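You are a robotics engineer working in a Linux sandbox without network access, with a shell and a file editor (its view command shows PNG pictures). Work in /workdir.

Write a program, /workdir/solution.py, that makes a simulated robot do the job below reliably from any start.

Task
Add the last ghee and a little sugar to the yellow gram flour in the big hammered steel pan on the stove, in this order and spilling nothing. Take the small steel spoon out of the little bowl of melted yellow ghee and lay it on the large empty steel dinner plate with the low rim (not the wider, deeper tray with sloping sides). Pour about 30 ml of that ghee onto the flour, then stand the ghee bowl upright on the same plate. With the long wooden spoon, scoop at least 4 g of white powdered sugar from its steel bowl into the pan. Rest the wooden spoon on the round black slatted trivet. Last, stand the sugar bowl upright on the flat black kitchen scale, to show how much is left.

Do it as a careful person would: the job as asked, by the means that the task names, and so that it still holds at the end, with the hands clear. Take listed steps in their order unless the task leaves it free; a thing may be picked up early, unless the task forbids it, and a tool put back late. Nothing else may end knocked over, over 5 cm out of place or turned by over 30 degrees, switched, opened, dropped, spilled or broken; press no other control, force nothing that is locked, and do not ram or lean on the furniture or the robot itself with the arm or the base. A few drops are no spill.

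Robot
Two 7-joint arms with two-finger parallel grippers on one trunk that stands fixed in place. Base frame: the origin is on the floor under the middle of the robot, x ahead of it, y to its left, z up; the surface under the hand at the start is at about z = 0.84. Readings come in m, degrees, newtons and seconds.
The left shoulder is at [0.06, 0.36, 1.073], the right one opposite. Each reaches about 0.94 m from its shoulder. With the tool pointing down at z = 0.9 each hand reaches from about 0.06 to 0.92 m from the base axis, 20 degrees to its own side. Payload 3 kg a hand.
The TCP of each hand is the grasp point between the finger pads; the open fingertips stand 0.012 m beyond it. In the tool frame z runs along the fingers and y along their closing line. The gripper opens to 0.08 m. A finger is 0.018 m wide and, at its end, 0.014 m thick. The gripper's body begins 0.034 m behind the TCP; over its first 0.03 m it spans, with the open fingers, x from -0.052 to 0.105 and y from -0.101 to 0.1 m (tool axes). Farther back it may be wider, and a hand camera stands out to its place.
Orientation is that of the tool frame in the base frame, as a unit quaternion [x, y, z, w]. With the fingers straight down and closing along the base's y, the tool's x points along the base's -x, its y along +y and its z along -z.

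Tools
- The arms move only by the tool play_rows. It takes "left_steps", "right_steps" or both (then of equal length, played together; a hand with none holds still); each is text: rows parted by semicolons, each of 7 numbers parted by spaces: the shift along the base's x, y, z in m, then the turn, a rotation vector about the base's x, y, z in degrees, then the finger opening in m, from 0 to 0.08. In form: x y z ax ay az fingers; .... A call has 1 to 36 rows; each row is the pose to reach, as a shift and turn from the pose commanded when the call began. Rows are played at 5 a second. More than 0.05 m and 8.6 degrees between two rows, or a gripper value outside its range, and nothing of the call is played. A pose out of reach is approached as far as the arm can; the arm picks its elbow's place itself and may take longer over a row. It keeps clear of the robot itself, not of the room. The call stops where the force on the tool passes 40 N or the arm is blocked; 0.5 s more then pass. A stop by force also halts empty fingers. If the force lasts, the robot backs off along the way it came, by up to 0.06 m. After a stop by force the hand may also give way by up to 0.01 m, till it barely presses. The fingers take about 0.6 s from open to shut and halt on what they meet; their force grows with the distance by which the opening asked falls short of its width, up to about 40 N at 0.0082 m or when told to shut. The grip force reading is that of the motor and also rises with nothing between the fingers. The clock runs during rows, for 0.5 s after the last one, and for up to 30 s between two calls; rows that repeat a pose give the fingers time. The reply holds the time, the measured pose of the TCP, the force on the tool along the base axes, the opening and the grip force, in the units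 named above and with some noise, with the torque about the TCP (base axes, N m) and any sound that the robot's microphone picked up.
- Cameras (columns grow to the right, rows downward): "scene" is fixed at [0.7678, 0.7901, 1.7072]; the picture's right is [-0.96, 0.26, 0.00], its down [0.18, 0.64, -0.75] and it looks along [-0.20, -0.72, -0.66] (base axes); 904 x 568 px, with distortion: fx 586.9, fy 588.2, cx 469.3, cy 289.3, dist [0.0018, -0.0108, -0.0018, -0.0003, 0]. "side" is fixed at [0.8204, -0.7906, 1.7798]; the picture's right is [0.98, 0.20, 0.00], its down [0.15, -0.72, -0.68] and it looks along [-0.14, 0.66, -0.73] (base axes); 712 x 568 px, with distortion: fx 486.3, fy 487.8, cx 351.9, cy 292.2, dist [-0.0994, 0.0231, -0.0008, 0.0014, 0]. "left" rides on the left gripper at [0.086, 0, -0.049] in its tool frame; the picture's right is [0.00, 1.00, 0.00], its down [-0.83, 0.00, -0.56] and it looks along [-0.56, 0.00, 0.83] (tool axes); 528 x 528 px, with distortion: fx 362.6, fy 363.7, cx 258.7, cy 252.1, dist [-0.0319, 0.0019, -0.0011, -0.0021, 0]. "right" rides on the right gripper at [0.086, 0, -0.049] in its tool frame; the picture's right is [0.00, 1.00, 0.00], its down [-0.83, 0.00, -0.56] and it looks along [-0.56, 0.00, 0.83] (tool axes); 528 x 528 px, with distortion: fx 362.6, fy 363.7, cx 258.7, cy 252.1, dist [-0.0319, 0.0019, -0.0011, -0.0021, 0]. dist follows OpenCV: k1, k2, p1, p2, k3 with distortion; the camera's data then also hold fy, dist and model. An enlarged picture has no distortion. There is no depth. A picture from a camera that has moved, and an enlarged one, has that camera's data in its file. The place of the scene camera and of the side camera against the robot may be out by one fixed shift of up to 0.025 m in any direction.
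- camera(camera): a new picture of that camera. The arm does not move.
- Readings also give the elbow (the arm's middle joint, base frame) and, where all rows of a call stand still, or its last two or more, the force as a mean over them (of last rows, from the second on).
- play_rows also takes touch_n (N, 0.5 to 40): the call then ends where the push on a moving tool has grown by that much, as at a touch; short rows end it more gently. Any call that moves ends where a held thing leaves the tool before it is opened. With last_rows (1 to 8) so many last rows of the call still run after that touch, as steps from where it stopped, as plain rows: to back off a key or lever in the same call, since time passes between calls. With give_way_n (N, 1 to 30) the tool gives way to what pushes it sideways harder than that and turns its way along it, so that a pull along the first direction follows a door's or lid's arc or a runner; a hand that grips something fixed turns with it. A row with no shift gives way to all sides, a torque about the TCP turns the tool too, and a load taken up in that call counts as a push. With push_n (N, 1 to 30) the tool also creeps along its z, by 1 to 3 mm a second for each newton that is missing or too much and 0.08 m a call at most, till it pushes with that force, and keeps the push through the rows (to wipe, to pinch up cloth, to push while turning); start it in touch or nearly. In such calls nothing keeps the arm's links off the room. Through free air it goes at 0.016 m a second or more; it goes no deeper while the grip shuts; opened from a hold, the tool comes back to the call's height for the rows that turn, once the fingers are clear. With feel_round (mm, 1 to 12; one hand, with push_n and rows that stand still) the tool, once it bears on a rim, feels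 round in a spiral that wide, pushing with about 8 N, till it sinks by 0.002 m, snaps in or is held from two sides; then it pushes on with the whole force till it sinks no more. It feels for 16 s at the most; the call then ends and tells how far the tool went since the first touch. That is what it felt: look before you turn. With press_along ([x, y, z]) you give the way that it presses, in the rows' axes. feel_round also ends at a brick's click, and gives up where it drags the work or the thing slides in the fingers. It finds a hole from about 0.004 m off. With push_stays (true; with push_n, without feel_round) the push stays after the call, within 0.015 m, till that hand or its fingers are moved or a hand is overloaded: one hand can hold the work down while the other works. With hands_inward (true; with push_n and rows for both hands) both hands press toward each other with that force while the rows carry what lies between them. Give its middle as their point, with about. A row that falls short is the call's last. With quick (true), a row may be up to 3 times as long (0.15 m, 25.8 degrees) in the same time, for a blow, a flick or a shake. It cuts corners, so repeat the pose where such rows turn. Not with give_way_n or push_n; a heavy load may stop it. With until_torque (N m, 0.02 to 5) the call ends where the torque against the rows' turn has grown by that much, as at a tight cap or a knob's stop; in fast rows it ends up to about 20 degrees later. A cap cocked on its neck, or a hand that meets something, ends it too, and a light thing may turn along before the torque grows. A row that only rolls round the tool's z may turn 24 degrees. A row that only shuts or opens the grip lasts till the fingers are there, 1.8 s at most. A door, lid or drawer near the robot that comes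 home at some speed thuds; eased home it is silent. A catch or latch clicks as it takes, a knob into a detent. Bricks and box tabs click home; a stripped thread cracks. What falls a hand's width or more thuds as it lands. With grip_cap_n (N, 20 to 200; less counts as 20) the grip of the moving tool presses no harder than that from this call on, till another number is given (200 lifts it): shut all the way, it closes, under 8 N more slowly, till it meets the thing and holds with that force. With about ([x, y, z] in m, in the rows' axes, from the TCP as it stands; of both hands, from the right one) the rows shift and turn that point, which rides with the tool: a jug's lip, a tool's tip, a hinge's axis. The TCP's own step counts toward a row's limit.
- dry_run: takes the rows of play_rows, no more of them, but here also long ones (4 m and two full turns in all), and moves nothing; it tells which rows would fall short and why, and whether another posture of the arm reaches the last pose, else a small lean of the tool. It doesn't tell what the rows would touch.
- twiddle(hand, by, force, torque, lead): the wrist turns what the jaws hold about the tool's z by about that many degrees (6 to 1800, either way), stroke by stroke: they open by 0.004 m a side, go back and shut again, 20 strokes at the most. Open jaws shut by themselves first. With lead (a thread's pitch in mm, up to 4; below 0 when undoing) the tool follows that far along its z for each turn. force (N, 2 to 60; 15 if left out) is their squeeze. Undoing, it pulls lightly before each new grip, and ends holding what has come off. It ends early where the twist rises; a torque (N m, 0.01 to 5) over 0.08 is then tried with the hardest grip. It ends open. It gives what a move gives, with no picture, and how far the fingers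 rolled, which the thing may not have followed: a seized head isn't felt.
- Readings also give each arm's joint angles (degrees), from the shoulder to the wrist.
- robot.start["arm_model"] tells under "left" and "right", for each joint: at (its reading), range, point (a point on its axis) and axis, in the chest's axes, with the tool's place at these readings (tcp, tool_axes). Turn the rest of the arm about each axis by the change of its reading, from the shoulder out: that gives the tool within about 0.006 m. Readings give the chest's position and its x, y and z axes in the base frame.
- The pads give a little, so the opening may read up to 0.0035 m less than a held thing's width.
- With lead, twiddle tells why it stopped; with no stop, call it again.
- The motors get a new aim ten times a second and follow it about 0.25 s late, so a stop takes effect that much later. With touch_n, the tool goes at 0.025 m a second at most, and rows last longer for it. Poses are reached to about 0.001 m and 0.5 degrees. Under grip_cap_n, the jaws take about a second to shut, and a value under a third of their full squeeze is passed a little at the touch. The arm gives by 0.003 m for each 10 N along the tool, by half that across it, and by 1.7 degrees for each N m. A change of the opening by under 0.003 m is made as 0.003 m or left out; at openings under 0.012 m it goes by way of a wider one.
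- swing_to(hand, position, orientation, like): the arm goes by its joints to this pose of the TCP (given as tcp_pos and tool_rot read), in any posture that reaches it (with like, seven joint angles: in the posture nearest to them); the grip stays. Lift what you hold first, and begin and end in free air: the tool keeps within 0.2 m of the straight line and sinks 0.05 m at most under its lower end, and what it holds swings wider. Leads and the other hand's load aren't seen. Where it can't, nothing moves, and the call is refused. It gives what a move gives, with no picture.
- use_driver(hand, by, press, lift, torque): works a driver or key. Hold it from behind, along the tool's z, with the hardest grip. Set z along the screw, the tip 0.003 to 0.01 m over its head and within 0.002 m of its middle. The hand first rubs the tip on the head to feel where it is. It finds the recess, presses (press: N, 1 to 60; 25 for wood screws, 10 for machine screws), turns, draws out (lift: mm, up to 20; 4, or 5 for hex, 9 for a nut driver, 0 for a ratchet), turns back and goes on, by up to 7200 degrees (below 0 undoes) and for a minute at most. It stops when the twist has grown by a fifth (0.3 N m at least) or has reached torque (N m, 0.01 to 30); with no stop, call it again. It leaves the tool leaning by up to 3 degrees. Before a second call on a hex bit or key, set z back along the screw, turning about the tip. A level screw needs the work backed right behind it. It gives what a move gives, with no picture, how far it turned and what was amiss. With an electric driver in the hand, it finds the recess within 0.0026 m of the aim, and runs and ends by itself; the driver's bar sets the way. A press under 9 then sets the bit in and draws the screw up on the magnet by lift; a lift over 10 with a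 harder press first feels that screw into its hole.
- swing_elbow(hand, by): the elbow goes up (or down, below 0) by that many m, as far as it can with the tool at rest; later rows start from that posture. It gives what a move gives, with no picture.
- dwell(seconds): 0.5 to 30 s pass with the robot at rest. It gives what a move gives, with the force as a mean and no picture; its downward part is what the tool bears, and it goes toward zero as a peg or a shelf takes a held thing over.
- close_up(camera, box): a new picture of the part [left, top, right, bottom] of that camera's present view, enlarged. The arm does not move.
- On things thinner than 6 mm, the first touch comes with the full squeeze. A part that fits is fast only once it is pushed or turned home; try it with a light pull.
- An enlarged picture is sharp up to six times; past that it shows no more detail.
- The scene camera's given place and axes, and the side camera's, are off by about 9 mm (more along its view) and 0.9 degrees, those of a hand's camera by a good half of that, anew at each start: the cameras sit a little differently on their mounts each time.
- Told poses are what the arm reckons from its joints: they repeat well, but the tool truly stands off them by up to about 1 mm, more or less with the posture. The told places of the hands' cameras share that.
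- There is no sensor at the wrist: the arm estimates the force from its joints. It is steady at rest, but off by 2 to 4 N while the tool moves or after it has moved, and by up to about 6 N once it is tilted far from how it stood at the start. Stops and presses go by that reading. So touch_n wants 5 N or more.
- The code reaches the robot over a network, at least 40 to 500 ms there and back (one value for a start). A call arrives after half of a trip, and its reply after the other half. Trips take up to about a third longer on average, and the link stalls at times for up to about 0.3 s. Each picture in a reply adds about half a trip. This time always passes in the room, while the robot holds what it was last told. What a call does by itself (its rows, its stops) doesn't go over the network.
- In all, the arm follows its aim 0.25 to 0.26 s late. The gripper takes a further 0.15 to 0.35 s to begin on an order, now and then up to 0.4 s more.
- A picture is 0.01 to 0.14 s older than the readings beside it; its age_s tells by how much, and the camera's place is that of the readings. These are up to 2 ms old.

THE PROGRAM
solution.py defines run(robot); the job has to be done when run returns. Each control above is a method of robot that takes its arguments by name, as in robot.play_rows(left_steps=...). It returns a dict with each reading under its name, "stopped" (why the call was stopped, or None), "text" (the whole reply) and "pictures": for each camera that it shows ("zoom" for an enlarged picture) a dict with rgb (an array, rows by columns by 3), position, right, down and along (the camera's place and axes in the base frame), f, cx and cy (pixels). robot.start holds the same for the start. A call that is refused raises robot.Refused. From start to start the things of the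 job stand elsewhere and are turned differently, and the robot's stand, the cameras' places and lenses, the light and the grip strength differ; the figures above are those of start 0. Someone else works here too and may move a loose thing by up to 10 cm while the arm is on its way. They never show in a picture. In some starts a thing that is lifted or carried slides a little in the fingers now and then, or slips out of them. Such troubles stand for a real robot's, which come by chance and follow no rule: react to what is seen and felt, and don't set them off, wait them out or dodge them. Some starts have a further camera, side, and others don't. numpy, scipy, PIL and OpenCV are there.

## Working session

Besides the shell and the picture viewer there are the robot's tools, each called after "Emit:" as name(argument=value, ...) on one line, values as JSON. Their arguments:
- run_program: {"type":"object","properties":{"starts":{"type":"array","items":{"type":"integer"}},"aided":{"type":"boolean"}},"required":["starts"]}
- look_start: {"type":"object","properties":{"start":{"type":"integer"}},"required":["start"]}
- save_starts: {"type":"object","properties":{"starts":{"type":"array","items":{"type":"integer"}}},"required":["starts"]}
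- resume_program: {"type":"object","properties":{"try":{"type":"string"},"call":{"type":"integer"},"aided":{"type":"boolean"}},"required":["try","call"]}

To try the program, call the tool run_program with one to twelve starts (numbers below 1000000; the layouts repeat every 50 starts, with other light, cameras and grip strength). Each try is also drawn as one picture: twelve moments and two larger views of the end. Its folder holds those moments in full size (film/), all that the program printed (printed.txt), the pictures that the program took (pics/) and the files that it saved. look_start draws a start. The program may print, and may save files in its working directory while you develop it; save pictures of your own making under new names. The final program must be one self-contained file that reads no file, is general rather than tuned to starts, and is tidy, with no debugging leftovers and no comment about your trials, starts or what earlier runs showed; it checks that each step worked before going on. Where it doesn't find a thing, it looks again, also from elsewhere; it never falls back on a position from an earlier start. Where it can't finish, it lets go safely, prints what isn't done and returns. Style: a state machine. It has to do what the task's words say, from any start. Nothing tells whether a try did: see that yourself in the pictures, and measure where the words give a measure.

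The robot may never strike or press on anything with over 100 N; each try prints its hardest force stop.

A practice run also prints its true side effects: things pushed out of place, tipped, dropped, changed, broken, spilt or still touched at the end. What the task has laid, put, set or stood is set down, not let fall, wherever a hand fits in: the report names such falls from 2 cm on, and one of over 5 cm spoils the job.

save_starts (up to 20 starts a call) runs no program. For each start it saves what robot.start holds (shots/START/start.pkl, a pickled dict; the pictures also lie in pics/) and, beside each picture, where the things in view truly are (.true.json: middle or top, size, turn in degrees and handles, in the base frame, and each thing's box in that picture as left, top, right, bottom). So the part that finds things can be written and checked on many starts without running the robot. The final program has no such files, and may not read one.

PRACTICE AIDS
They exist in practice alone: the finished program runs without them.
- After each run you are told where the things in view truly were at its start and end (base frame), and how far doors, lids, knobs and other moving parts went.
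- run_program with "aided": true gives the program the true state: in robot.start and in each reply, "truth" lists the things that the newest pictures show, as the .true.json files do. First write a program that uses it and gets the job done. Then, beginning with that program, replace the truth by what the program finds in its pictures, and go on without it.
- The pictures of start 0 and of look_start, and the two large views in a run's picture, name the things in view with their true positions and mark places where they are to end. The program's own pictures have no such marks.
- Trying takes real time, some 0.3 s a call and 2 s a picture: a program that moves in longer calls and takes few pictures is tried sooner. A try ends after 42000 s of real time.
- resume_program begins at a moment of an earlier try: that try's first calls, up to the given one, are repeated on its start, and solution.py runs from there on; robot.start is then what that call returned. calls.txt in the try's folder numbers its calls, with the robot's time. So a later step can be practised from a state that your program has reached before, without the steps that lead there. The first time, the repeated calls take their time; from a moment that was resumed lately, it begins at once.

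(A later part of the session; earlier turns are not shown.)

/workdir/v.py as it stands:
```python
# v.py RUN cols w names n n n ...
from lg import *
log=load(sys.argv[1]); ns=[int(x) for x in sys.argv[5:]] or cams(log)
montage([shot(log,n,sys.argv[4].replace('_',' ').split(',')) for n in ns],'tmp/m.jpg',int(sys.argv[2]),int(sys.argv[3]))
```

Emit:
run_program(starts=[1,2,3,4,5,6,7,8])

```text
start 1: the program ran to its end; ended at 529 s after 217 calls; force stops 2, the hardest at 47 N; side effects: none; picture: runs/013_start1/film.png
truly, at the start (base frame, m): steel ghee spoon middle [0.561, -0.07, 0.875], turned -140.0 degrees; steel dinner plate middle [0.38, -0.12, 0.854], turned -90.0 degrees; steel ghee bowl middle [0.589, -0.053, 0.864], turned -90.0 degrees; hammered steel kadhai pan middle [0.9, 0.15, 1.001], turned -90.0 degrees; wooden spoon middle [0.397, 0.092, 0.859], turned -90.0 degrees; steel sugar bowl middle [0.659, 0.243, 0.871], turned -94.0 degrees; trivet middle [0.419, -0.375, 0.849], turned -88.0 degrees; kitchen scale pan top [0.388, 0.39, 0.858], turned -90.0 degrees; kitchen scale middle [0.37, 0.39, 0.849], turned -90.0 degrees; kitchen scale tare button middle [0.284, 0.335, 0.859], slid to -0.0 (shut 0.0, open 0.002)
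truly, at the end (base frame, m): steel ghee spoon middle [0.434, -0.138, 0.846], turned -105.0 degrees; steel dinner plate middle [0.381, -0.12, 0.854], turned -90.0 degrees; steel ghee bowl middle [0.339, -0.145, 0.868], turned -87.0 degrees; hammered steel kadhai pan middle [0.9, 0.15, 1.001], turned -90.0 degrees; wooden spoon middle [0.412, -0.393, 0.861], turned -116.0 degrees; steel sugar bowl middle [0.393, 0.395, 0.889], turned 157.0 degrees; trivet middle [0.419, -0.375, 0.849], turned -88.0 degrees; kitchen scale pan top [0.388, 0.39, 0.858], turned -90.0 degrees; tall steel besan tin lid middle [0.65, -0.65, 0.965], turned -90.0 degrees; steel raisin bowl middle [0.56, 0.605, 0.86], turned -90.0 degrees; steel cashew bowl middle [0.57, 0.495, 0.86], turned -90.0 degrees; lighter plunger middle [0.582, -0.606, 0.85], slid to -0.0 (shut 0.0, open 0.014); steel gas lighter middle [0.582, -0.525, 0.849], turned -90.0 degrees; tall steel besan tin middle [0.65, -0.65, 0.905], turned -90.0 degrees; kitchen scale middle [0.37, 0.39, 0.849], turned -90.0 degrees; short steel ghee tin lid middle [0.61, -0.8, 0.92], turned -90.0 degrees
truly, parts that move: kitchen scale tare button slides from 0 (shut) to 2 (open) mm: -0 at the start, -0 to -0 on the way, -0 at the end; lighter plunger slides from 0 (shut) to 14 (open) mm: -0 at the start, -0 to -0 on the way, -0 at the end; right gas knob turns from 0 (shut) to 180 (open) degrees: -0 at the start, -0 to -0 on the way, -0 at the end; middle gas knob turns from 0 (shut) to 180 (open) degrees: -0 at the start, -0 to -0 on the way, -0 at the end; left gas knob turns from 0 (shut) to 180 (open) degrees: -0 at the start, -0 to -0 on the way, -0 at the end; top drawer slides from 0 (shut) to 475 (open) mm: 0 at the start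, 0 to 0 on the way, 0 at the end; second drawer slides from 0 (shut) to 475 (open) mm: 0 at the start, 0 to 0 on the way, 0 at the end
ghee: 60 ml at first, 32 ml left, tilt 51.9
poured about 26 ml of ghee, 34 ml left
cover 0.3448275862068966
added about 5 g of sugar 0.26929392446633826 0.019704433497536946
cover 0.3021346469622332
added about 9 g of sugar 0.22660098522167488 0.0
weigh_sugar_bowl: nothing bears the sugar bowl
weigh_sugar_bowl: nothing bears the sugar bowl
weigh_sugar_bowl: nothing bears the sugar bowl
weigh_sugar_bowl: nothing bears the sugar bowl
All done.

start 2: the program ran to its end; ended at 380 s after 161 calls; force stops 0; side effects: none; picture: runs/013_start2/film.png
truly, at the start (base frame, m): steel ghee spoon middle [0.561, -0.12, 0.875], turned -140.0 degrees; steel dinner plate middle [0.38, -0.17, 0.854], turned -90.0 degrees; steel ghee bowl middle [0.589, -0.103, 0.864], turned -90.0 degrees; hammered steel kadhai pan middle [0.9, 0.1, 1.001], turned -90.0 degrees; wooden spoon middle [0.397, 0.042, 0.859], turned -90.0 degrees; steel sugar bowl middle [0.618, 0.129, 0.871], turned 80.0 degrees; trivet middle [0.66, -0.342, 0.849], turned -83.0 degrees; kitchen scale pan top [0.388, 0.34, 0.858], turned -90.0 degrees
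truly, at the end (base frame, m): steel ghee spoon middle [0.435, -0.186, 0.846], turned -105.0 degrees; steel dinner plate middle [0.38, -0.17, 0.854], turned -90.0 degrees; steel ghee bowl middle [0.346, -0.195, 0.868], turned -91.0 degrees; hammered steel kadhai pan middle [0.9, 0.1, 1.001], turned -90.0 degrees; wooden spoon middle [0.637, -0.332, 0.861], turned 114.0 degrees; steel sugar bowl middle [0.498, 0.005, 0.871], turned -47.0 degrees; trivet middle [0.66, -0.342, 0.849], turned -83.0 degrees; kitchen scale pan top [0.388, 0.34, 0.858], turned -90.0 degrees; tall steel besan tin lid middle [0.65, -0.7, 0.965], turned -90.0 degrees; steel raisin bowl middle [0.56, 0.555, 0.86], turned -90.0 degrees; steel gas lighter middle [0.582, -0.575, 0.849], turned -90.0 degrees; lighter plunger middle [0.582, -0.656, 0.85], slid to -0.0 (shut 0.0, open 0.014); steel cashew bowl middle [0.57, 0.445, 0.86], turned -90.0 degrees; tall steel besan tin middle [0.65, -0.7, 0.905], turned -90.0 degrees; kitchen scale middle [0.37, 0.34, 0.849], turned -90.0 degrees; short steel ghee tin lid middle [0.61, -0.85, 0.92], turned -90.0 degrees
truly, parts that move: lighter plunger slides from 0 (shut) to 14 (open) mm: -0 at the start, -0 to -0 on the way, -0 at the end; kitchen scale tare button slides from 0 (shut) to 2 (open) mm: -0 at the start, -0 to -0 on the way, -0 at the end; middle gas knob turns from 0 (shut) to 180 (open) degrees: -0 at the start, -0 to -0 on the way, -0 at the end; right gas knob turns from 0 (shut) to 180 (open) degrees: -0 at the start, -0 to -0 on the way, -0 at the end; left gas knob turns from 0 (shut) to 180 (open) degrees: -0 at the start, -0 to -0 on the way, -0 at the end; top drawer slides from 0 (shut) to 475 (open) mm: 0 at the start, 0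 to 0 on the way, 0 at the end; second drawer slides from 0 (shut) to 475 (open) mm: 0 at the start, 0 to 0 on the way, 0 at the end
ghee: 56 ml at first, 33 ml left, tilt 54.0
poured about 19 ml of ghee, 36 ml left
cover 0.4121510673234811
added about 7 g of sugar 0.3448275862068966 0.0
weigh_sugar_bowl: the sugar bowl is not seen in the hand
weigh_sugar_bowl: the sugar bowl is not seen in the hand
weigh_sugar_bowl: the sugar bowl is not seen in the hand
weigh_sugar_bowl: the sugar bowl is not seen in the hand
weigh_sugar_bowl: the sugar bowl is not seen in the hand
weigh_sugar_bowl: the sugar bowl is not seen in the hand
Not done: stand the sugar bowl on the scale

start 3: the program ran to its end; ended at 619 s after 232 calls; force stops 1, the hardest at 40 N; side effects: none; picture: runs/013_start3/film.png
truly, at the start (base frame, m): steel ghee spoon middle [0.561, -0.121, 0.875], turned -140.0 degrees; steel dinner plate middle [0.38, -0.17, 0.854], turned -90.0 degrees; steel ghee bowl middle [0.588, -0.104, 0.864], turned -90.0 degrees; hammered steel kadhai pan middle [0.9, 0.1, 1.001], turned -90.0 degrees; wooden spoon middle [0.397, 0.042, 0.859], turned -90.0 degrees; steel sugar bowl middle [0.657, 0.167, 0.871], turned 178.0 degrees; trivet middle [0.643, -0.368, 0.849], turned 19.0 degrees; kitchen scale pan top [0.388, 0.34, 0.858], turned -90.0 degrees; steel almond bowl middle [0.565, 0.335, 0.86], turned -90.0 degrees
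truly, at the end (base frame, m): steel ghee spoon middle [0.437, -0.185, 0.846], turned -104.0 degrees; steel dinner plate middle [0.38, -0.17, 0.854], turned -90.0 degrees; steel ghee bowl middle [0.34, -0.196, 0.868], turned -87.0 degrees; hammered steel kadhai pan middle [0.9, 0.1, 1.001], turned -90.0 degrees; wooden spoon middle [0.571, -0.1, 0.844], turned -92.0 degrees; steel sugar bowl middle [0.657, 0.167, 0.871], turned 178.0 degrees; trivet middle [0.643, -0.368, 0.849], turned 19.0 degrees; kitchen scale pan top [0.388, 0.34, 0.858], turned -90.0 degrees; tall steel besan tin lid middle [0.65, -0.7, 0.965], turned -90.0 degrees; steel raisin bowl middle [0.56, 0.555, 0.86], turned -90.0 degrees; steel gas lighter middle [0.582, -0.576, 0.849], turned -90.0 degrees; lighter plunger middle [0.582, -0.656, 0.85], slid to -0.0 (shut 0.0, open 0.014); steel cashew bowl middle [0.57, 0.445, 0.86], turned -90.0 degrees; tall steel besan tin middle [0.65, -0.7, 0.905], turned -90.0 degrees; kitchen scale middle [0.37, 0.34, 0.849], turned -90.0 degrees; short steel ghee tin lid middle [0.61, -0.85, 0.92], turned -90.0 degrees
truly, parts that move: lighter plunger slides from 0 (shut) to 14 (open) mm: -0 at the start, -0 to -0 on the way, -0 at the end; kitchen scale tare button slides from 0 (shut) to 2 (open) mm: -0 at the start, -0 to -0 on the way, -0 at the end; middle gas knob turns from 0 (shut) to 180 (open) degrees: -0 at the start, -0 to -0 on the way, -0 at the end; right gas knob turns from 0 (shut) to 180 (open) degrees: -0 at the start, -0 to -0 on the way, -0 at the end; left gas knob turns from 0 (shut) to 180 (open) degrees: -0 at the start, -0 to -0 on the way, -0 at the end; top drawer slides from 0 (shut) to 475 (open) mm: 0 at the start, 0 to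 0 on the way, 0 at the end; second drawer slides from 0 (shut) to 475 (open) mm: 0 at the start, 0 to 0 on the way, 0 at the end
ghee: 58 ml at first, 29 ml left, tilt 53.1
poured about 33 ml of ghee, 25 ml left
cover 0.36617405582922824
added about 0 g of sugar 0.80623973727422 0.8013136288998358
cover 0.3054187192118227
added about -1 g of sugar 0.7684729064039408 0.8029556650246306
cover 0.2134646962233169
added about -3 g of sugar 0.7504105090311987 0.8226600985221675
cover 0.09195402298850575
scoop_sugar: the spoon came up with too little sugar
cover 0.14285714285714285
scoop_sugar: the spoon came up with too little sugar
cover 0.1592775041050903
added about -6 g of sugar 0.722495894909688 0.7947454844006568
Not done: scoop sugar into the pan; rest the wooden spoon on the trivet; stand the sugar bowl on the scale

start 4: the program ran to its end; ended at 460 s after 198 calls; force stops 1, the hardest at 40 N; side effects: none; picture: runs/013_start4/film.png
truly, at the start (base frame, m): steel ghee spoon middle [0.561, -0.07, 0.875], turned -140.0 degrees; steel dinner plate middle [0.38, -0.12, 0.854], turned -90.0 degrees; steel ghee bowl middle [0.589, -0.053, 0.864], turned -90.0 degrees; hammered steel kadhai pan middle [0.9, 0.15, 1.001], turned -90.0 degrees; wooden spoon middle [0.397, 0.092, 0.859], turned -90.0 degrees; steel sugar bowl middle [0.629, 0.188, 0.871], turned 123.0 degrees; trivet middle [0.417, -0.395, 0.849], turned -172.0 degrees; kitchen scale pan top [0.388, 0.39, 0.858], turned -90.0 degrees
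truly, at the end (base frame, m): steel ghee spoon middle [0.436, -0.135, 0.846], turned -105.0 degrees; steel dinner plate middle [0.381, -0.121, 0.854], turned -90.0 degrees; steel ghee bowl middle [0.344, -0.145, 0.868], turned -93.0 degrees; hammered steel kadhai pan middle [0.9, 0.15, 1.001], turned -90.0 degrees; wooden spoon middle [0.413, -0.407, 0.861], turned -110.0 degrees; steel sugar bowl middle [0.39, 0.39, 0.889], turned 64.0 degrees; trivet middle [0.417, -0.395, 0.849], turned -172.0 degrees; kitchen scale pan top [0.388, 0.39, 0.858], turned -90.0 degrees; tall steel besan tin lid middle [0.65, -0.65, 0.965], turned -90.0 degrees; steel raisin bowl middle [0.56, 0.605, 0.86], turned -90.0 degrees; steel cashew bowl middle [0.57, 0.495, 0.86], turned -90.0 degrees; lighter plunger middle [0.582, -0.606, 0.85], slid to -0.0 (shut 0.0, open 0.014); steel gas lighter middle [0.582, -0.525, 0.849], turned -90.0 degrees; tall steel besan tin middle [0.65, -0.65, 0.905], turned -90.0 degrees; kitchen scale middle [0.37, 0.39, 0.849], turned -90.0 degrees; short steel ghee tin lid middle [0.61, -0.8, 0.92], turned -90.0 degrees
truly, parts that move: lighter plunger slides from 0 (shut) to 14 (open) mm: -0 at the start, -0 to -0 on the way, -0 at the end; kitchen scale tare button slides from 0 (shut) to 2 (open) mm: -0 at the start, -0 to -0 on the way, -0 at the end; right gas knob turns from 0 (shut) to 180 (open) degrees: -0 at the start, -0 to -0 on the way, -0 at the end; middle gas knob turns from 0 (shut) to 180 (open) degrees: -0 at the start, -0 to -0 on the way, -0 at the end; left gas knob turns from 0 (shut) to 180 (open) degrees: -0 at the start, -0 to -0 on the way, -0 at the end; top drawer slides from 0 (shut) to 475 (open) mm: 0 at the start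, 0 to 0 on the way, 0 at the end; second drawer slides from 0 (shut) to 475 (open) mm: 0 at the start, 0 to 0 on the way, 0 at the end
ghee: 62 ml at first, 34 ml left, tilt 51.2
poured about 28 ml of ghee, 34 ml left
cover 0.44499178981937604
added about 8 g of sugar 0.39901477832512317 0.0
rest_wooden_spoon: nothing bears the wooden spoon
rest_wooden_spoon: nothing bears the wooden spoon
rest_wooden_spoon: nothing bears the wooden spoon
rest_wooden_spoon: nothing bears the wooden spoon
rest_wooden_spoon: nothing bears the wooden spoon
All done.

start 5: the program ran to its end; ended at 569 s after 236 calls; force stops 0; side effects: none; picture: runs/013_start5/film.png
truly, at the start (base frame, m): steel ghee spoon middle [0.511, -0.07, 0.875], turned -140.0 degrees; steel dinner plate middle [0.33, -0.12, 0.854], turned -90.0 degrees; steel ghee bowl middle [0.539, -0.053, 0.864], turned -90.0 degrees; hammered steel kadhai pan middle [0.85, 0.15, 1.001], turned -90.0 degrees; wooden spoon middle [0.347, 0.092, 0.859], turned -90.0 degrees; steel sugar bowl middle [0.623, 0.212, 0.871], turned -71.0 degrees; trivet middle [0.325, -0.432, 0.849], turned 163.0 degrees; kitchen scale pan top [0.338, 0.39, 0.858], turned -90.0 degrees
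truly, at the end (base frame, m): steel ghee spoon middle [0.386, -0.122, 0.846], turned -90.0 degrees; steel dinner plate middle [0.329, -0.12, 0.854], turned -90.0 degrees; steel ghee bowl middle [0.293, -0.155, 0.868], turned -72.0 degrees; hammered steel kadhai pan middle [0.85, 0.15, 1.001], turned -90.0 degrees; wooden spoon middle [0.49, -0.131, 0.844], turned -89.0 degrees; steel sugar bowl middle [0.623, 0.212, 0.871], turned -71.0 degrees; trivet middle [0.325, -0.432, 0.849], turned 163.0 degrees; kitchen scale pan top [0.338, 0.39, 0.858], turned -90.0 degrees; tall steel besan tin lid middle [0.6, -0.65, 0.965], turned -90.0 degrees; steel raisin bowl middle [0.51, 0.605, 0.86], turned -90.0 degrees; tall steel besan tin middle [0.6, -0.65, 0.905], turned -90.0 degrees; lighter plunger middle [0.532, -0.606, 0.85], slid to -0.0 (shut 0.0, open 0.014); steel cashew bowl middle [0.52, 0.495, 0.86], turned -90.0 degrees; steel gas lighter middle [0.532, -0.525, 0.849], turned -90.0 degrees; short steel ghee tin lid middle [0.56, -0.8, 0.92], turned -90.0 degrees; steel almond bowl middle [0.515, 0.385, 0.86], turned -90.0 degrees
truly, parts that move: lighter plunger slides from 0 (shut) to 14 (open) mm: -0 at the start, -0 to -0 on the way, -0 at the end; right gas knob turns from 0 (shut) to 180 (open) degrees: -0 at the start, -0 to -0 on the way, -0 at the end; middle gas knob turns from 0 (shut) to 180 (open) degrees: -0 at the start, -0 to -0 on the way, -0 at the end; left gas knob turns from 0 (shut) to 180 (open) degrees: -0 at the start, -0 to -0 on the way, -0 at the end; kitchen scale tare button slides from 0 (shut) to 2 (open) mm: -0 at the start, -0 to -0 on the way, -0 at the end; top drawer slides from 0 (shut) to 475 (open) mm: 0 at the start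, 0 to 0 on the way, 0 at the end; second drawer slides from 0 (shut) to 475 (open) mm: 0 at the start, 0 to 0 on the way, 0 at the end
ghee: 58 ml at first, 57 ml left, tilt 52.8
poured about 18 ml of ghee, 40 ml left
cover 0.361247947454844
added about 5 g of sugar 0.28078817733990147 0.0
cover 0.31198686371100165
added about 6 g of sugar 0.1444991789819376 0.11658456486042693
cover 0.3333333333333333
added about 6 g of sugar 0.19540229885057472 0.16912972085385877
cover 0.2627257799671593
added about 24 g of sugar 0.7339901477832512 0.060755336617405585
rest_wooden_spoon: the right arm was held up: None
rest_wooden_spoon: the right arm was held up: None
rest_wooden_spoon: the right arm was held up: None
rest_wooden_spoon: the right arm was held up: None
rest_wooden_spoon: the right arm was held up: None
rest_wooden_spoon: the right arm was held up: None
Not done: rest the wooden spoon on the trivet; stand the sugar bowl on the scale

start 6: the program ran to its end; ended at 333 s after 130 calls; force stops 0; side effects: spilled 11 ml or g; kadhai was pushed out of place; something was spilt; picture: runs/013_start6/film.png
truly, at the start (base frame, m): steel ghee spoon middle [0.511, -0.171, 0.875], turned -140.0 degrees; steel dinner plate middle [0.33, -0.22, 0.854], turned -90.0 degrees; steel ghee bowl middle [0.538, -0.154, 0.864], turned -90.0 degrees; hammered steel kadhai pan middle [0.85, 0.05, 1.001], turned -90.0 degrees; wooden spoon middle [0.347, -0.008, 0.859], turned -90.0 degrees; steel sugar bowl middle [0.566, 0.104, 0.871], turned -68.0 degrees; trivet middle [0.308, -0.524, 0.849], turned 92.0 degrees; kitchen scale pan top [0.338, 0.29, 0.858], turned -90.0 degrees; steel almond bowl middle [0.515, 0.285, 0.86], turned -90.0 degrees
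truly, at the end (base frame, m): steel ghee spoon middle [0.333, -0.189, 0.846], turned -29.0 degrees; steel dinner plate middle [0.33, -0.22, 0.854], turned -90.0 degrees; steel ghee bowl middle [0.308, -0.265, 0.868], turned -28.0 degrees; hammered steel kadhai pan middle [1.034, 0.023, 0.965], turned -104.0 degrees; wooden spoon middle [0.495, -0.229, 0.844], turned -91.0 degrees; steel sugar bowl middle [0.566, 0.104, 0.871], turned -68.0 degrees; trivet middle [0.308, -0.524, 0.849], turned 92.0 degrees; kitchen scale pan top [0.338, 0.29, 0.858], turned -90.0 degrees; tall steel besan tin lid middle [0.6, -0.75, 0.965], turned -90.0 degrees; steel raisin bowl middle [0.51, 0.505, 0.86], turned -90.0 degrees; steel gas lighter middle [0.532, -0.626, 0.849], turned -90.0 degrees; lighter plunger middle [0.532, -0.706, 0.85], slid to -0.0 (shut 0.0, open 0.014); tall steel besan tin middle [0.6, -0.75, 0.905], turned -90.0 degrees; steel cashew bowl middle [0.52, 0.395, 0.86], turned -90.0 degrees; short steel ghee tin lid middle [0.56, -0.9, 0.92], turned -90.0 degrees
truly, parts that move: lighter plunger slides from 0 (shut) to 14 (open) mm: -0 at the start, -0 to -0 on the way, -0 at the end; middle gas knob turns from 0 (shut) to 180 (open) degrees: -0 at the start, -0 to -0 on the way, -0 at the end; left gas knob turns from 0 (shut) to 180 (open) degrees: -0 at the start, -0 to -0 on the way, -0 at the end; right gas knob turns from 0 (shut) to 180 (open) degrees: -0 at the start, -0 to -0 on the way, -0 at the end; kitchen scale tare button slides from 0 (shut) to 2 (open) mm: -0 at the start, -0 to -0 on the way, -0 at the end; top drawer slides from 0 (shut) to 475 (open) mm: 0 at the start, 0 to 0 on the way, 0 at the end; second drawer slides from 0 (shut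) to 475 (open) mm: 0 at the start, 0 to 0 on the way, 0 at the end
ghee: 58 ml at first, 31 ml left, tilt 53.1
poured about 32 ml of ghee, 26 ml left
cover 0.44499178981937604
tip_sugar: the wooden spoon is not seen in the hand
tip_sugar: the wooden spoon is not seen in the hand
tip_sugar: the wooden spoon is not seen in the hand
tip_sugar: the wooden spoon is not seen in the hand
tip_sugar: the wooden spoon is not seen in the hand
tip_sugar: the wooden spoon is not seen in the hand
Not done: scoop sugar into the pan; rest the wooden spoon on the trivet; stand the sugar bowl on the scale

start 7: the program ran to its end; ended at 662 s after 217 calls; force stops 0; side effects: none; picture: runs/013_start7/film.png
truly, at the start (base frame, m): steel ghee spoon middle [0.561, -0.17, 0.875], turned -140.0 degrees; steel dinner plate middle [0.38, -0.22, 0.854], turned -90.0 degrees; steel ghee bowl middle [0.589, -0.153, 0.864], turned -90.0 degrees; hammered steel kadhai pan middle [0.9, 0.05, 1.001], turned -90.0 degrees; wooden spoon middle [0.397, -0.008, 0.859], turned -90.0 degrees; steel sugar bowl middle [0.676, 0.078, 0.871], turned 30.0 degrees; trivet middle [0.55, -0.39, 0.849], turned -90.0 degrees; kitchen scale pan top [0.388, 0.29, 0.858], turned -90.0 degrees
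truly, at the end (base frame, m): steel ghee spoon middle [0.436, -0.234, 0.846], turned -104.0 degrees; steel dinner plate middle [0.379, -0.22, 0.854], turned -90.0 degrees; steel ghee bowl middle [0.339, -0.246, 0.868], turned -88.0 degrees; hammered steel kadhai pan middle [0.9, 0.05, 1.001], turned -90.0 degrees; wooden spoon middle [0.562, 0.059, 0.844], turned -91.0 degrees; steel sugar bowl middle [0.676, 0.078, 0.871], turned 30.0 degrees; trivet middle [0.55, -0.39, 0.849], turned -90.0 degrees; kitchen scale pan top [0.388, 0.29, 0.858], turned -90.0 degrees; tall steel besan tin lid middle [0.65, -0.75, 0.965], turned -90.0 degrees; steel raisin bowl middle [0.56, 0.505, 0.86], turned -90.0 degrees; steel gas lighter middle [0.582, -0.625, 0.849], turned -90.0 degrees; lighter plunger middle [0.582, -0.706, 0.85], slid to -0.0 (shut 0.0, open 0.014); steel cashew bowl middle [0.57, 0.395, 0.86], turned -90.0 degrees; tall steel besan tin middle [0.65, -0.75, 0.905], turned -90.0 degrees
truly, parts that move: lighter plunger slides from 0 (shut) to 14 (open) mm: -0 at the start, -0 to -0 on the way, -0 at the end; kitchen scale tare button slides from 0 (shut) to 2 (open) mm: -0 at the start, -0 to -0 on the way, -0 at the end; middle gas knob turns from 0 (shut) to 180 (open) degrees: -0 at the start, -0 to -0 on the way, -0 at the end; left gas knob turns from 0 (shut) to 180 (open) degrees: -0 at the start, -0 to -0 on the way, -0 at the end; right gas knob turns from 0 (shut) to 180 (open) degrees: -0 at the start, -0 to -0 on the way, -0 at the end; top drawer slides from 0 (shut) to 475 (open) mm: 0 at the start, 0 to 0 on the way, 0 at the end; second drawer slides from 0 (shut) to 475 (open) mm: 0 at the start, 0 to 0 on the way, 0 at the end
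ghee: 61 ml at first, 35 ml left, tilt 51.4
poured about 28 ml of ghee, 34 ml left
cover 0.24630541871921183
added about -3 g of sugar 0.4975369458128079 0.5911330049261084
cover 0.17077175697865354
added about -5 g of sugar 0.6945812807881774 0.7471264367816092
cover 0.15599343185550082
added about -6 g of sugar 0.7027914614121511 0.7536945812807881
cover 0.12151067323481117
scoop_sugar: the spoon came up with too little sugar
cover 0.11986863711001643
scoop_sugar: the spoon came up with too little sugar
cover 0.07060755336617405
scoop_sugar: the spoon came up with too little sugar
Not done: scoop sugar into the pan; rest the wooden spoon on the trivet; stand the sugar bowl on the scale

start 8: the program ran to its end; ended at 692 s after 273 calls; force stops 6, the hardest at 49 N; side effects: sugar bowl is still touched; picture: runs/013_start8/film.png
truly, at the start (base frame, m): steel ghee spoon middle [0.511, -0.07, 0.875], turned -140.0 degrees; steel dinner plate middle [0.33, -0.12, 0.854], turned -90.0 degrees; steel ghee bowl middle [0.539, -0.053, 0.864], turned -90.0 degrees; hammered steel kadhai pan middle [0.85, 0.15, 1.001], turned -90.0 degrees; wooden spoon middle [0.347, 0.092, 0.859], turned -90.0 degrees; steel sugar bowl middle [0.496, 0.166, 0.871], turned 156.0 degrees; trivet middle [0.586, -0.271, 0.849], turned 61.0 degrees; kitchen scale pan top [0.338, 0.39, 0.858], turned -90.0 degrees
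truly, at the end (base frame, m): steel ghee spoon middle [0.385, -0.137, 0.846], turned -105.0 degrees; steel dinner plate middle [0.33, -0.12, 0.854], turned -90.0 degrees; steel ghee bowl middle [0.293, -0.145, 0.868], turned -123.0 degrees; hammered steel kadhai pan middle [0.85, 0.15, 1.001], turned -90.0 degrees; wooden spoon middle [0.583, -0.293, 0.861], turned -94.0 degrees; steel sugar bowl middle [0.454, 0.055, 0.876], turned -176.0 degrees; trivet middle [0.586, -0.271, 0.849], turned 61.0 degrees; kitchen scale pan top [0.338, 0.39, 0.858], turned -90.0 degrees; left gas knob middle [0.677, -0.017, 0.889], turned to -0.0 degrees (shut 0.0, open 180.0); middle gas knob middle [0.677, -0.126, 0.889], turned to -0.0 degrees (shut 0.0, open 180.0); tall steel besan tin lid middle [0.6, -0.65, 0.965], turned -90.0 degrees; right gas knob middle [0.677, -0.238, 0.889], turned to -0.0 degrees (shut 0.0, open 180.0); tall steel besan tin middle [0.6, -0.65, 0.905], turned -90.0 degrees; lighter plunger middle [0.532, -0.606, 0.85], slid to -0.0 (shut 0.0, open 0.014); steel gas lighter middle [0.532, -0.525, 0.849], turned -90.0 degrees; small black tempering pan middle [0.755, -0.238, 0.958], turned -142.0 degrees
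truly, parts that move: lighter plunger slides from 0 (shut) to 14 (open) mm: -0 at the start, -0 to -0 on the way, -0 at the end; left gas knob turns from 0 (shut) to 180 (open) degrees: -0 at the start, -0 to -0 on the way, -0 at the end; right gas knob turns from 0 (shut) to 180 (open) degrees: -0 at the start, -0 to -0 on the way, -0 at the end; middle gas knob turns from 0 (shut) to 180 (open) degrees: -0 at the start, -0 to -0 on the way, -0 at the end; kitchen scale tare button slides from 0 (shut) to 2 (open) mm: -0 at the start, -0 to -0 on the way, -0 at the end; top drawer slides from 0 (shut) to 475 (open) mm: 0 at the start, 0 to 0 on the way, 0 at the end; second drawer slides from 0 (shut) to 475 (open) mm: 0 at the start, 0 to 0 on the way, 0 at the end
ghee: 51 ml at first, 20 ml left, tilt 56.6
poured about 35 ml of ghee, 16 ml left
cover 0.35139573070607555
added about 3 g of sugar 0.5533661740558292 0.44499178981937604
cover 0.4236453201970443
added about 4 g of sugar 0.3054187192118227 0.2545155993431856
cover 0.3825944170771757
added about 3 g of sugar 0.8341543513957307 0.8768472906403941
cover 0.024630541871921183
scoop_sugar: the spoon came up with too little sugar
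cover 0.024630541871921183
scoop_sugar: the spoon came up with too little sugar
cover 0.2922824302134647
added about 21 g of sugar 0.7750410509031199 0.12315270935960591
weigh_sugar_bowl: the left arm was held up: stopped in row 30 (left hand): the arm was blocked; the commanded pose is now the measured one
weigh_sugar_bowl: the left arm was held up: stopped in row 2 (left hand): the force on the tool passed its limit at 45 N (the readings are from after the stop); the commanded pose is now the measured one
weigh_sugar_bowl: the left arm was held up: stopped in row 2 (left hand): the force on the tool passed its limit at 42 N (the readings are from after the stop); the commanded pose is now the measured one
weigh_sugar_bowl: the left arm was held up: stopped in row 2 (left hand): the force on the tool passed its limit at 46 N (the readings are from after the stop); the commanded pose is now the measured one
weigh_sugar_bowl: the left arm was held up: stopped in row 2 (left hand): the force on the tool passed its limit at 48 N (the readings are from after the stop); the commanded pose is now the measured one
weigh_sugar_bowl: the left arm was held up: stopped in row 2 (left hand): the force on the tool passed its limit at 49 N (the readings are from after the stop); the commanded pose is now the measured one
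finishing: nothing bears the sugar bowl
Not done: stand the sugar bowl on the scale
```

```bash
cd /workdir; python3 lg.py 013_start6 40 130 | cut -c1-210 | grep -v " camera "
```

```text
41 play_rows locate/look_at/travel [('right_steps', 20)] t=113.0 p=[0.3834, -0.2176, 1.0467] F=[-0.3, 0.1, 1.5] gap=0.0798 j=[35, -35, -10, 155, -9, 58, -119]
   D 42 ['small spoon', 1.51, 1.51, 0.97, 0.96, 0.56, 0.54, 0.33, 0.21]
   D 42 ['plate', 0.8, 0.29]
43 play_rows make_way_for/park/travel [('right_steps', 32)] t=122.8 p=[0.4201, -0.5799, 1.1929] F=[-1.1, 1.7, 0.1] gap=0.0798 j=[-14, -26, -14, 126, -6, 79, -26]
44 play_rows locate/look_at/travel [('left_steps', 30)] t=129.5 p=[0.5232, -0.1711, 1.0543] F=[3.1, 0.5, 0.3] gap=0.0801 j=[40, 34, 22, 76, -40, 82, -68]
46 play_rows locate/look_at/travel [('left_steps', 14)] t=133.3 p=[0.5282, -0.097, 1.0464] F=[0.0, 0.2, 0.8] gap=0.0801 j=[27, 22, 21, 94, -9, 68, -27]
   D 47 ['ghee bowl', 1.46, 1.38]
48 play_rows pour_ghee/grasp/travel [('left_steps', 20)] t=138.5 p=[0.5291, -0.0954, 1.0] F=[0.5, 1.8, 2.3] gap=0.0302 j=[8, 21, 37, 109, -7, 43, -123]
49 play_rows pour_ghee/grasp/travel [('left_steps', 3)] t=139.8 p=[0.5293, -0.0963, 0.9251] F=[-0.3, 0.5, 2.1] gap=0.0302 j=[11, 28, 34, 112, -12, 35, -120]
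   D 50 ['still', 'ghee bowl', 2.003]
51 play_rows pour_ghee/grasp [('left_steps', 13), ('touch_n', 6)] t=143.4 p=[0.5315, -0.1073, 0.876] F=[1.3, 2.0, 0.2] gap=0.0302 j=[14, 35, 30, 110, -16, 30, -118]
52 play_rows pour_ghee/grasp [('left_steps', 3)] t=145.1 p=[0.531, -0.1066, 0.8755] F=[0.7, 0.8, -0.1] gap=0.0034 j=[14, 35, 30, 110, -16, 30, -118]
53 play_rows pour_ghee/grasp [('left_steps', 4)] t=146.6 p=[0.5307, -0.1065, 0.9064] F=[0.1, 0.9, -0.3] gap=0.0034 j=[13, 31, 32, 110, -14, 34, -118]
54 dwell pour_ghee/grasp [('seconds', 0.5)] t=147.8 p=[0.4198, -0.5797, 1.193] F=[-0.3, 0.4, 2.1] gap=0.0798 j=[-14, -26, -14, 126, -6, 79, -26]
   D 55 ['hold', 'ghee bowl', 1.212, [-0.0881, 0.9006, 0.6199], 0.011]
56 play_rows pour_ghee/travel [('left_steps', 11)] t=151.1 p=[0.5313, -0.1067, 1.0603] F=[1.1, 1.2, -0.7] gap=0.0034 j=[7, 19, 40, 103, -6, 51, -122]
57 play_rows pour_ghee/travel [('left_steps', 25)] t=156.9 p=[0.6743, 0.1964, 1.1129] F=[-0.3, 0.2, -0.4] gap=0.0034 j=[-14, 10, 29, 103, 6, 60, -143]
58 play_rows pour_ghee [('left_steps', 15)] t=160.6 p=[0.8202, 0.1365, 1.1105] F=[3.1, 0.5, -0.2] gap=0.0034 j=[4, 29, 17, 85, -35, 36, -119]
   D 59 ['hold', 'ghee bowl', 1.211, [-0.5477, -0.2876, 1.0647], -0.88]
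   D 59 ['pan']
   D 59 ['pan', None]
60 play_rows pour_ghee [('left_steps', 16)] t=164.9 p=[0.8131, 0.1327, 1.1153] F=[4.5, 0.0, -0.9] gap=0.0028 j=[15, 25, 3, 92, -64, 25, -93]
61 dwell pour_ghee [('seconds', 3)] t=168.6 p=[0.4198, -0.5797, 1.193] F=[-0.4, 0.5, -0.6] gap=0.0798 j=[-14, -26, -14, 126, -6, 79, -26]
62 play_rows pour_ghee [('left_steps', 7)] t=170.7 p=[0.8209, 0.1364, 1.1099] F=[3.4, -0.1, -1.6] gap=0.0028 j=[5, 29, 16, 86, -36, 35, -118]
63 dwell pour_ghee [('seconds', 3)] t=174.3 p=[0.4198, -0.5797, 1.193] F=[-0.5, 1.2, -0.9] gap=0.0798 j=[-14, -26, -14, 126, -6, 79, -26]
64 play_rows pour_ghee [('left_steps', 15)] t=178.1 p=[0.6746, 0.1957, 1.1126] F=[0.3, 0.7, -0.8] gap=0.0028 j=[-15, 11, 29, 103, 6, 60, -143]
65 dwell pour_ghee [('seconds', 1.5)] t=180.2 p=[0.4198, -0.5797, 1.193] F=[-0.2, 0.5, 0.2] gap=0.0798 j=[-14, -26, -14, 126, -6, 79, -26]
   D 66 ['hold', 'ghee bowl', 1.324, [-0.1721, 0.7511, 0.8086], 0.07]
67 play_rows place/look_past_load/travel [('left_steps', 19)] t=185.5 p=[0.5296, -0.0115, 1.1352] F=[0.9, 1.9, 0.9] gap=0.0028 j=[-1, 0, 39, 113, 3, 55, -101]
68 play_rows place/look_past_load/travel [('left_steps', 19)] t=190.0 p=[0.3837, -0.2197, 1.1582] F=[2.0, 0.3, -0.2] gap=0.0028 j=[22, 16, 46, 93, -21, 66, -47]
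   D 69 ['hold', 'ghee bowl', 1.344, [-0.0718, -0.1031, 1.3612], 0.424]
   D 69 ['plate', 1.29, 0.85]
70 play_rows place/set_down/travel [('left_steps', 15)] t=194.6 p=[0.2616, -0.25, 0.9995] F=[1.9, 1.4, 0.2] gap=0.0028 j=[36, 22, 42, 107, -33, 53, -11]
71 play_rows place/set_down/travel [('left_steps', 7)] t=196.7 p=[0.2617, -0.2501, 0.909] F=[1.4, -0.4, 0.1] gap=0.0028 j=[40, 30, 36, 110, -41, 45, -4]
72 play_rows stand_ghee_bowl/place/set_down [('left_steps', 10), ('touch_n', 6)] t=199.3 p=[0.2614, -0.2505, 0.8797] F=[1.3, 0.2, 1.4] gap=0.0028 j=[42, 33, 34, 109, -44, 43, -2] STOP stopped in row 10 (left ha
   D 72 ['down', 'ghee bowl', 0.009]
73 play_rows stand_ghee_bowl/place/set_down [('left_steps', 3)] t=201.0 p=[0.2614, -0.2505, 0.8798] F=[1.5, 0.5, 1.4] gap=0.0249 j=[42, 33, 34, 109, -44, 43, -2]
74 play_rows stand_ghee_bowl/place/set_down [('left_steps', 3)] t=202.3 p=[0.2529, -0.2477, 0.9181] F=[1.1, 0.6, 0.0] gap=0.0249 j=[40, 29, 37, 111, -40, 46, -4]
75 play_rows locate/look_at/travel [('left_steps', 3)] t=204.1 p=[0.2527, -0.2476, 0.9994] F=[0.7, -1.0, 2.1] gap=0.0801 j=[37, 21, 41, 108, -32, 53, -10]
76 play_rows locate/look_at/travel [('left_steps', 9)] t=206.6 p=[0.2913, -0.2792, 1.055] F=[2.2, 0.3, 0.2] gap=0.0801 j=[53, 39, 37, 71, -45, 96, -48]
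78 play_rows locate/look_at/travel [('left_steps', 10)] t=209.6 p=[0.3181, -0.2044, 1.0466] F=[1.2, 0.1, 1.0] gap=0.0801 j=[28, 19, 42, 102, -15, 66, -23]
   D 79 ['ghee bowl', 1.55, 1.32]
   D 79 ['plate', 0.99, 0.25]
80 play_rows make_way_for/park/travel [('left_steps', 29)] t=216.7 p=[0.4202, 0.5802, 1.1931] F=[0.9, 0.5, 0.8] gap=0.0801 j=[-21, -25, -8, 126, -4, 79, -28]
81 play_rows locate/look_at/travel [('right_steps', 21)] t=221.6 p=[0.3627, -0.0082, 1.1436] F=[0.3, -1.6, 1.0] gap=0.0798 j=[9, -5, 31, 111, 20, 95, 37]
83 play_rows locate/look_at/travel [('right_steps', 6)] t=223.8 p=[0.2404, -0.0085, 1.1233] F=[1.7, -0.4, 1.3] gap=0.0798 j=[16, -37, 38, 138, 24, 76, 42]
   D 84 ['wooden spoon', 1.69, 1.69, 1.68, 1.68, 0.75, 0.75]
85 play_rows take/grasp/travel [('right_steps', 19)] t=234.5 p=[0.3474, -0.147, 1.0001] F=[0.1, -0.6, 1.2] gap=0.0384 j=[29, -30, 7, 160, 9, 48, -61]
86 play_rows take/grasp/travel [('right_steps', 3)] t=235.8 p=[0.347, -0.1469, 0.9287] F=[0.2, -1.3, 1.5] gap=0.0384 j=[29, -19, 8, 164, 10, 33, -62]
   D 87 ['still', 'wooden spoon', 1.474]
88 play_rows scoop_sugar/take/grasp [('right_steps', 13), ('touch_n', 6)] t=239.5 p=[0.3472, -0.1441, 0.8776] F=[0.2, -0.1, 1.9] gap=0.0384 j=[30, -9, 8, 165, 12, 22, -63]
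89 play_rows scoop_sugar/take/grasp [('right_steps', 3)] t=241.2 p=[0.3472, -0.1441, 0.8777] F=[0.0, -0.3, 1.6] gap=0.0224 j=[30, -9, 8, 165, 12, 22, -63]
90 play_rows scoop_sugar/take/grasp [('right_steps', 4)] t=242.7 p=[0.3482, -0.1442, 0.9079] F=[0.1, -1.3, -0.9] gap=0.0224 j=[30, -15, 8, 164, 11, 29, -62]
91 dwell scoop_sugar/take/grasp [('seconds', 0.5)] t=243.9 p=[0.348, -0.1442, 0.9077] F=[0.0, -1.2, -0.7] gap=0.0224 j=[30, -15, 8, 164, 11, 29, -62]
92 play_rows make_way_for/park/travel [('right_steps', 7)] t=246.0 p=[0.3475, -0.1442, 0.9996] F=[-0.1, -0.2, -2.3] gap=0.0224 j=[29, -30, 7, 160, 9, 48, -61]
93 play_rows make_way_for/park/travel [('right_steps', 35)] t=253.7 p=[0.4196, -0.5802, 1.1924] F=[0.0, 1.0, -1.4] gap=0.0224 j=[11, -28, -38, 122, -6, 85, -112]
94 play_rows locate/look_at/travel [('left_steps', 19)] t=258.2 p=[0.5823, 0.0813, 1.0546] F=[0.3, 0.1, 0.8] gap=0.0801 j=[14, 27, 23, 83, -20, 99, -18]
96 play_rows locate/look_at/travel [('left_steps', 6)] t=260.5 p=[0.5364, 0.1517, 1.0466] F=[1.1, 1.2, 0.4] gap=0.0801 j=[2, -2, 22, 124, 0, 60, -33]
   D 97 ['sugar bowl', 1.01, 0.39]
   D 97 ['scoop', 42.498, 0.025]
98 play_rows scoop_sugar/look_at/travel [('left_steps', 6)] t=262.9 p=[0.4438, 0.2175, 1.1737] F=[1.0, 0.5, 1.5] gap=0.0801 j=[3, -34, 11, 138, 18, 67, -56]
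100 play_rows scoop_sugar/travel [('right_steps', 19)] t=267.7 p=[0.4004, -0.3225, 1.1717] F=[1.1, 0.6, 0.0] gap=0.0224 j=[9, -36, 1, 137, -7, 84, -55]
101 play_rows scoop_sugar/travel [('right_steps', 19)] t=272.2 p=[0.3807, -0.0658, 1.1502] F=[-0.2, 0.6, 0.6] gap=0.0224 j=[15, -3, 27, 107, 1, 105, -1]
   D 102 ['hold', 'wooden spoon', 1.103, [-1.3432, 1.8389, -9.655], 3.483]
   D 102 ['sugar bowl', 1.31, 0.27]
103 play_rows scoop_sugar [('right_steps', 8)] t=275.9 p=[0.3845, -0.0619, 1.0808] F=[-1.5, -0.3, 0.8] gap=0.0224 j=[15, -3, 27, 117, 1, 91, 0]
104 play_rows scoop_sugar [('right_steps', 33)] t=283.2 p=[0.3762, -0.0698, 0.9263] F=[-0.4, 0.1, 1.0] gap=0.0224 j=[20, -10, 26, 159, 15, 17, -10]
105 dwell scoop_sugar [('seconds', 1)] t=284.9 p=[0.3762, -0.07, 0.9261] F=[-0.5, -0.3, 0.8] gap=0.0224 j=[20, -10, 26, 159, 15, 17, -10]
   D 106 ['hold', 'wooden spoon', 1.022, [2.1944, 2.0369, 6.16], -4.767]
107 play_rows tip_sugar/look_at/travel [('left_steps', 8)] t=288.6 p=[0.6452, 0.2185, 1.2665] F=[1.3, 0.8, 0.8] gap=0.0801 j=[0, -2, 10, 97, 15, 70, -46]
109 play_rows tip_sugar/travel [('right_steps', 18)] t=293.2 p=[0.3758, -0.0702, 1.0597] F=[-0.4, 0.1, -1.9] gap=0.0224 j=[20, -28, 22, 151, 17, 43, -12]
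110 play_rows tip_sugar/travel [('right_steps', 28)] t=299.5 p=[0.5809, -0.088, 1.0967] F=[-4.8, -0.2, 1.6] gap=0.0227 j=[8, 1, 19, 116, 2, 54, -1]
   D 111 ['hold', 'wooden spoon', 0.273, [-12.0253, 3.2621, -63.8043], 23.599]
   D 113 ['hold', 'wooden spoon', 0.283, [-10.1933, 3.4999, -64.6935], 23.465]
   D 115 ['hold', 'wooden spoon', 0.316, [-14.8393, 3.667, -64.965], 25.441]
   D 117 ['hold', 'wooden spoon', 0.323, [-14.8641, 3.6544, -64.7421], 25.647]
   D 119 ['hold', 'wooden spoon', 0.322, [-15.1573, 3.827, -65.2594], 25.351]
   D 121 ['hold', 'wooden spoon', 0.307, [-8.8329, 1.0734, -28.5147], 10.316]
122 play_rows finish/park/travel [('left_steps', 16)] t=311.7 p=[0.4198, 0.5804, 1.1927] F=[0.1, 0.0, 1.5] gap=0.0801 j=[-24, -25, -6, 126, -3, 79, -29]
123 play_rows finish/set_down/travel [('right_steps', 23)] t=317.2 p=[0.442, -0.3623, 1.0603] F=[-0.6, 0.9, -0.7] gap=0.0224 j=[2, -27, -6, 148, 8, 62, -95]
124 play_rows finish/set_down/travel [('right_steps', 11)] t=320.1 p=[0.4421, -0.3624, 0.9113] F=[0.7, 0.0, 1.0] gap=0.0224 j=[6, -10, -9, 157, 15, 36, -103]
125 play_rows finish/set_down [('right_steps', 5)] t=321.8 p=[0.4919, -0.3621, 0.8801] F=[-0.8, -1.0, 0.5] gap=0.0224 j=[7, 2, -9, 148, 20, 33, -107]
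126 play_rows finish/set_down [('right_steps', 10), ('touch_n', 6)] t=324.3 p=[0.492, -0.3619, 0.8545] F=[-0.1, -0.6, 1.3] gap=0.0224 j=[7, 6, -8, 148, 23, 29, -110] STOP stopped in row 9 (right hand): the forc
   D 126 ['down', 'wooden spoon', 0.012]
127 play_rows finish/set_down [('right_steps', 3)] t=325.8 p=[0.4919, -0.3619, 0.8547] F=[-0.4, -0.5, 0.8] gap=0.0333 j=[7, 6, -8, 148, 23, 29, -110]
128 play_rows finish/set_down [('right_steps', 3)] t=327.1 p=[0.4927, -0.3696, 0.8934] F=[0.1, -0.4, -1.5] gap=0.0333 j=[6, 0, -9, 148, 18, 35, -106]
129 play_rows finish/park/travel [('right_steps', 4)] t=328.6 p=[0.4929, -0.3699, 0.9999] F=[0.9, 0.2, -0.3] gap=0.0333 j=[5, -13, -9, 144, 10, 52, -99]
130 play_rows finish/park/travel [('right_steps', 19)] t=333.1 p=[0.4194, -0.5806, 1.1929] F=[0.1, 1.1, -1.9] gap=0.0333 j=[-22, -25, -8, 126, -3, 79, -29]
```

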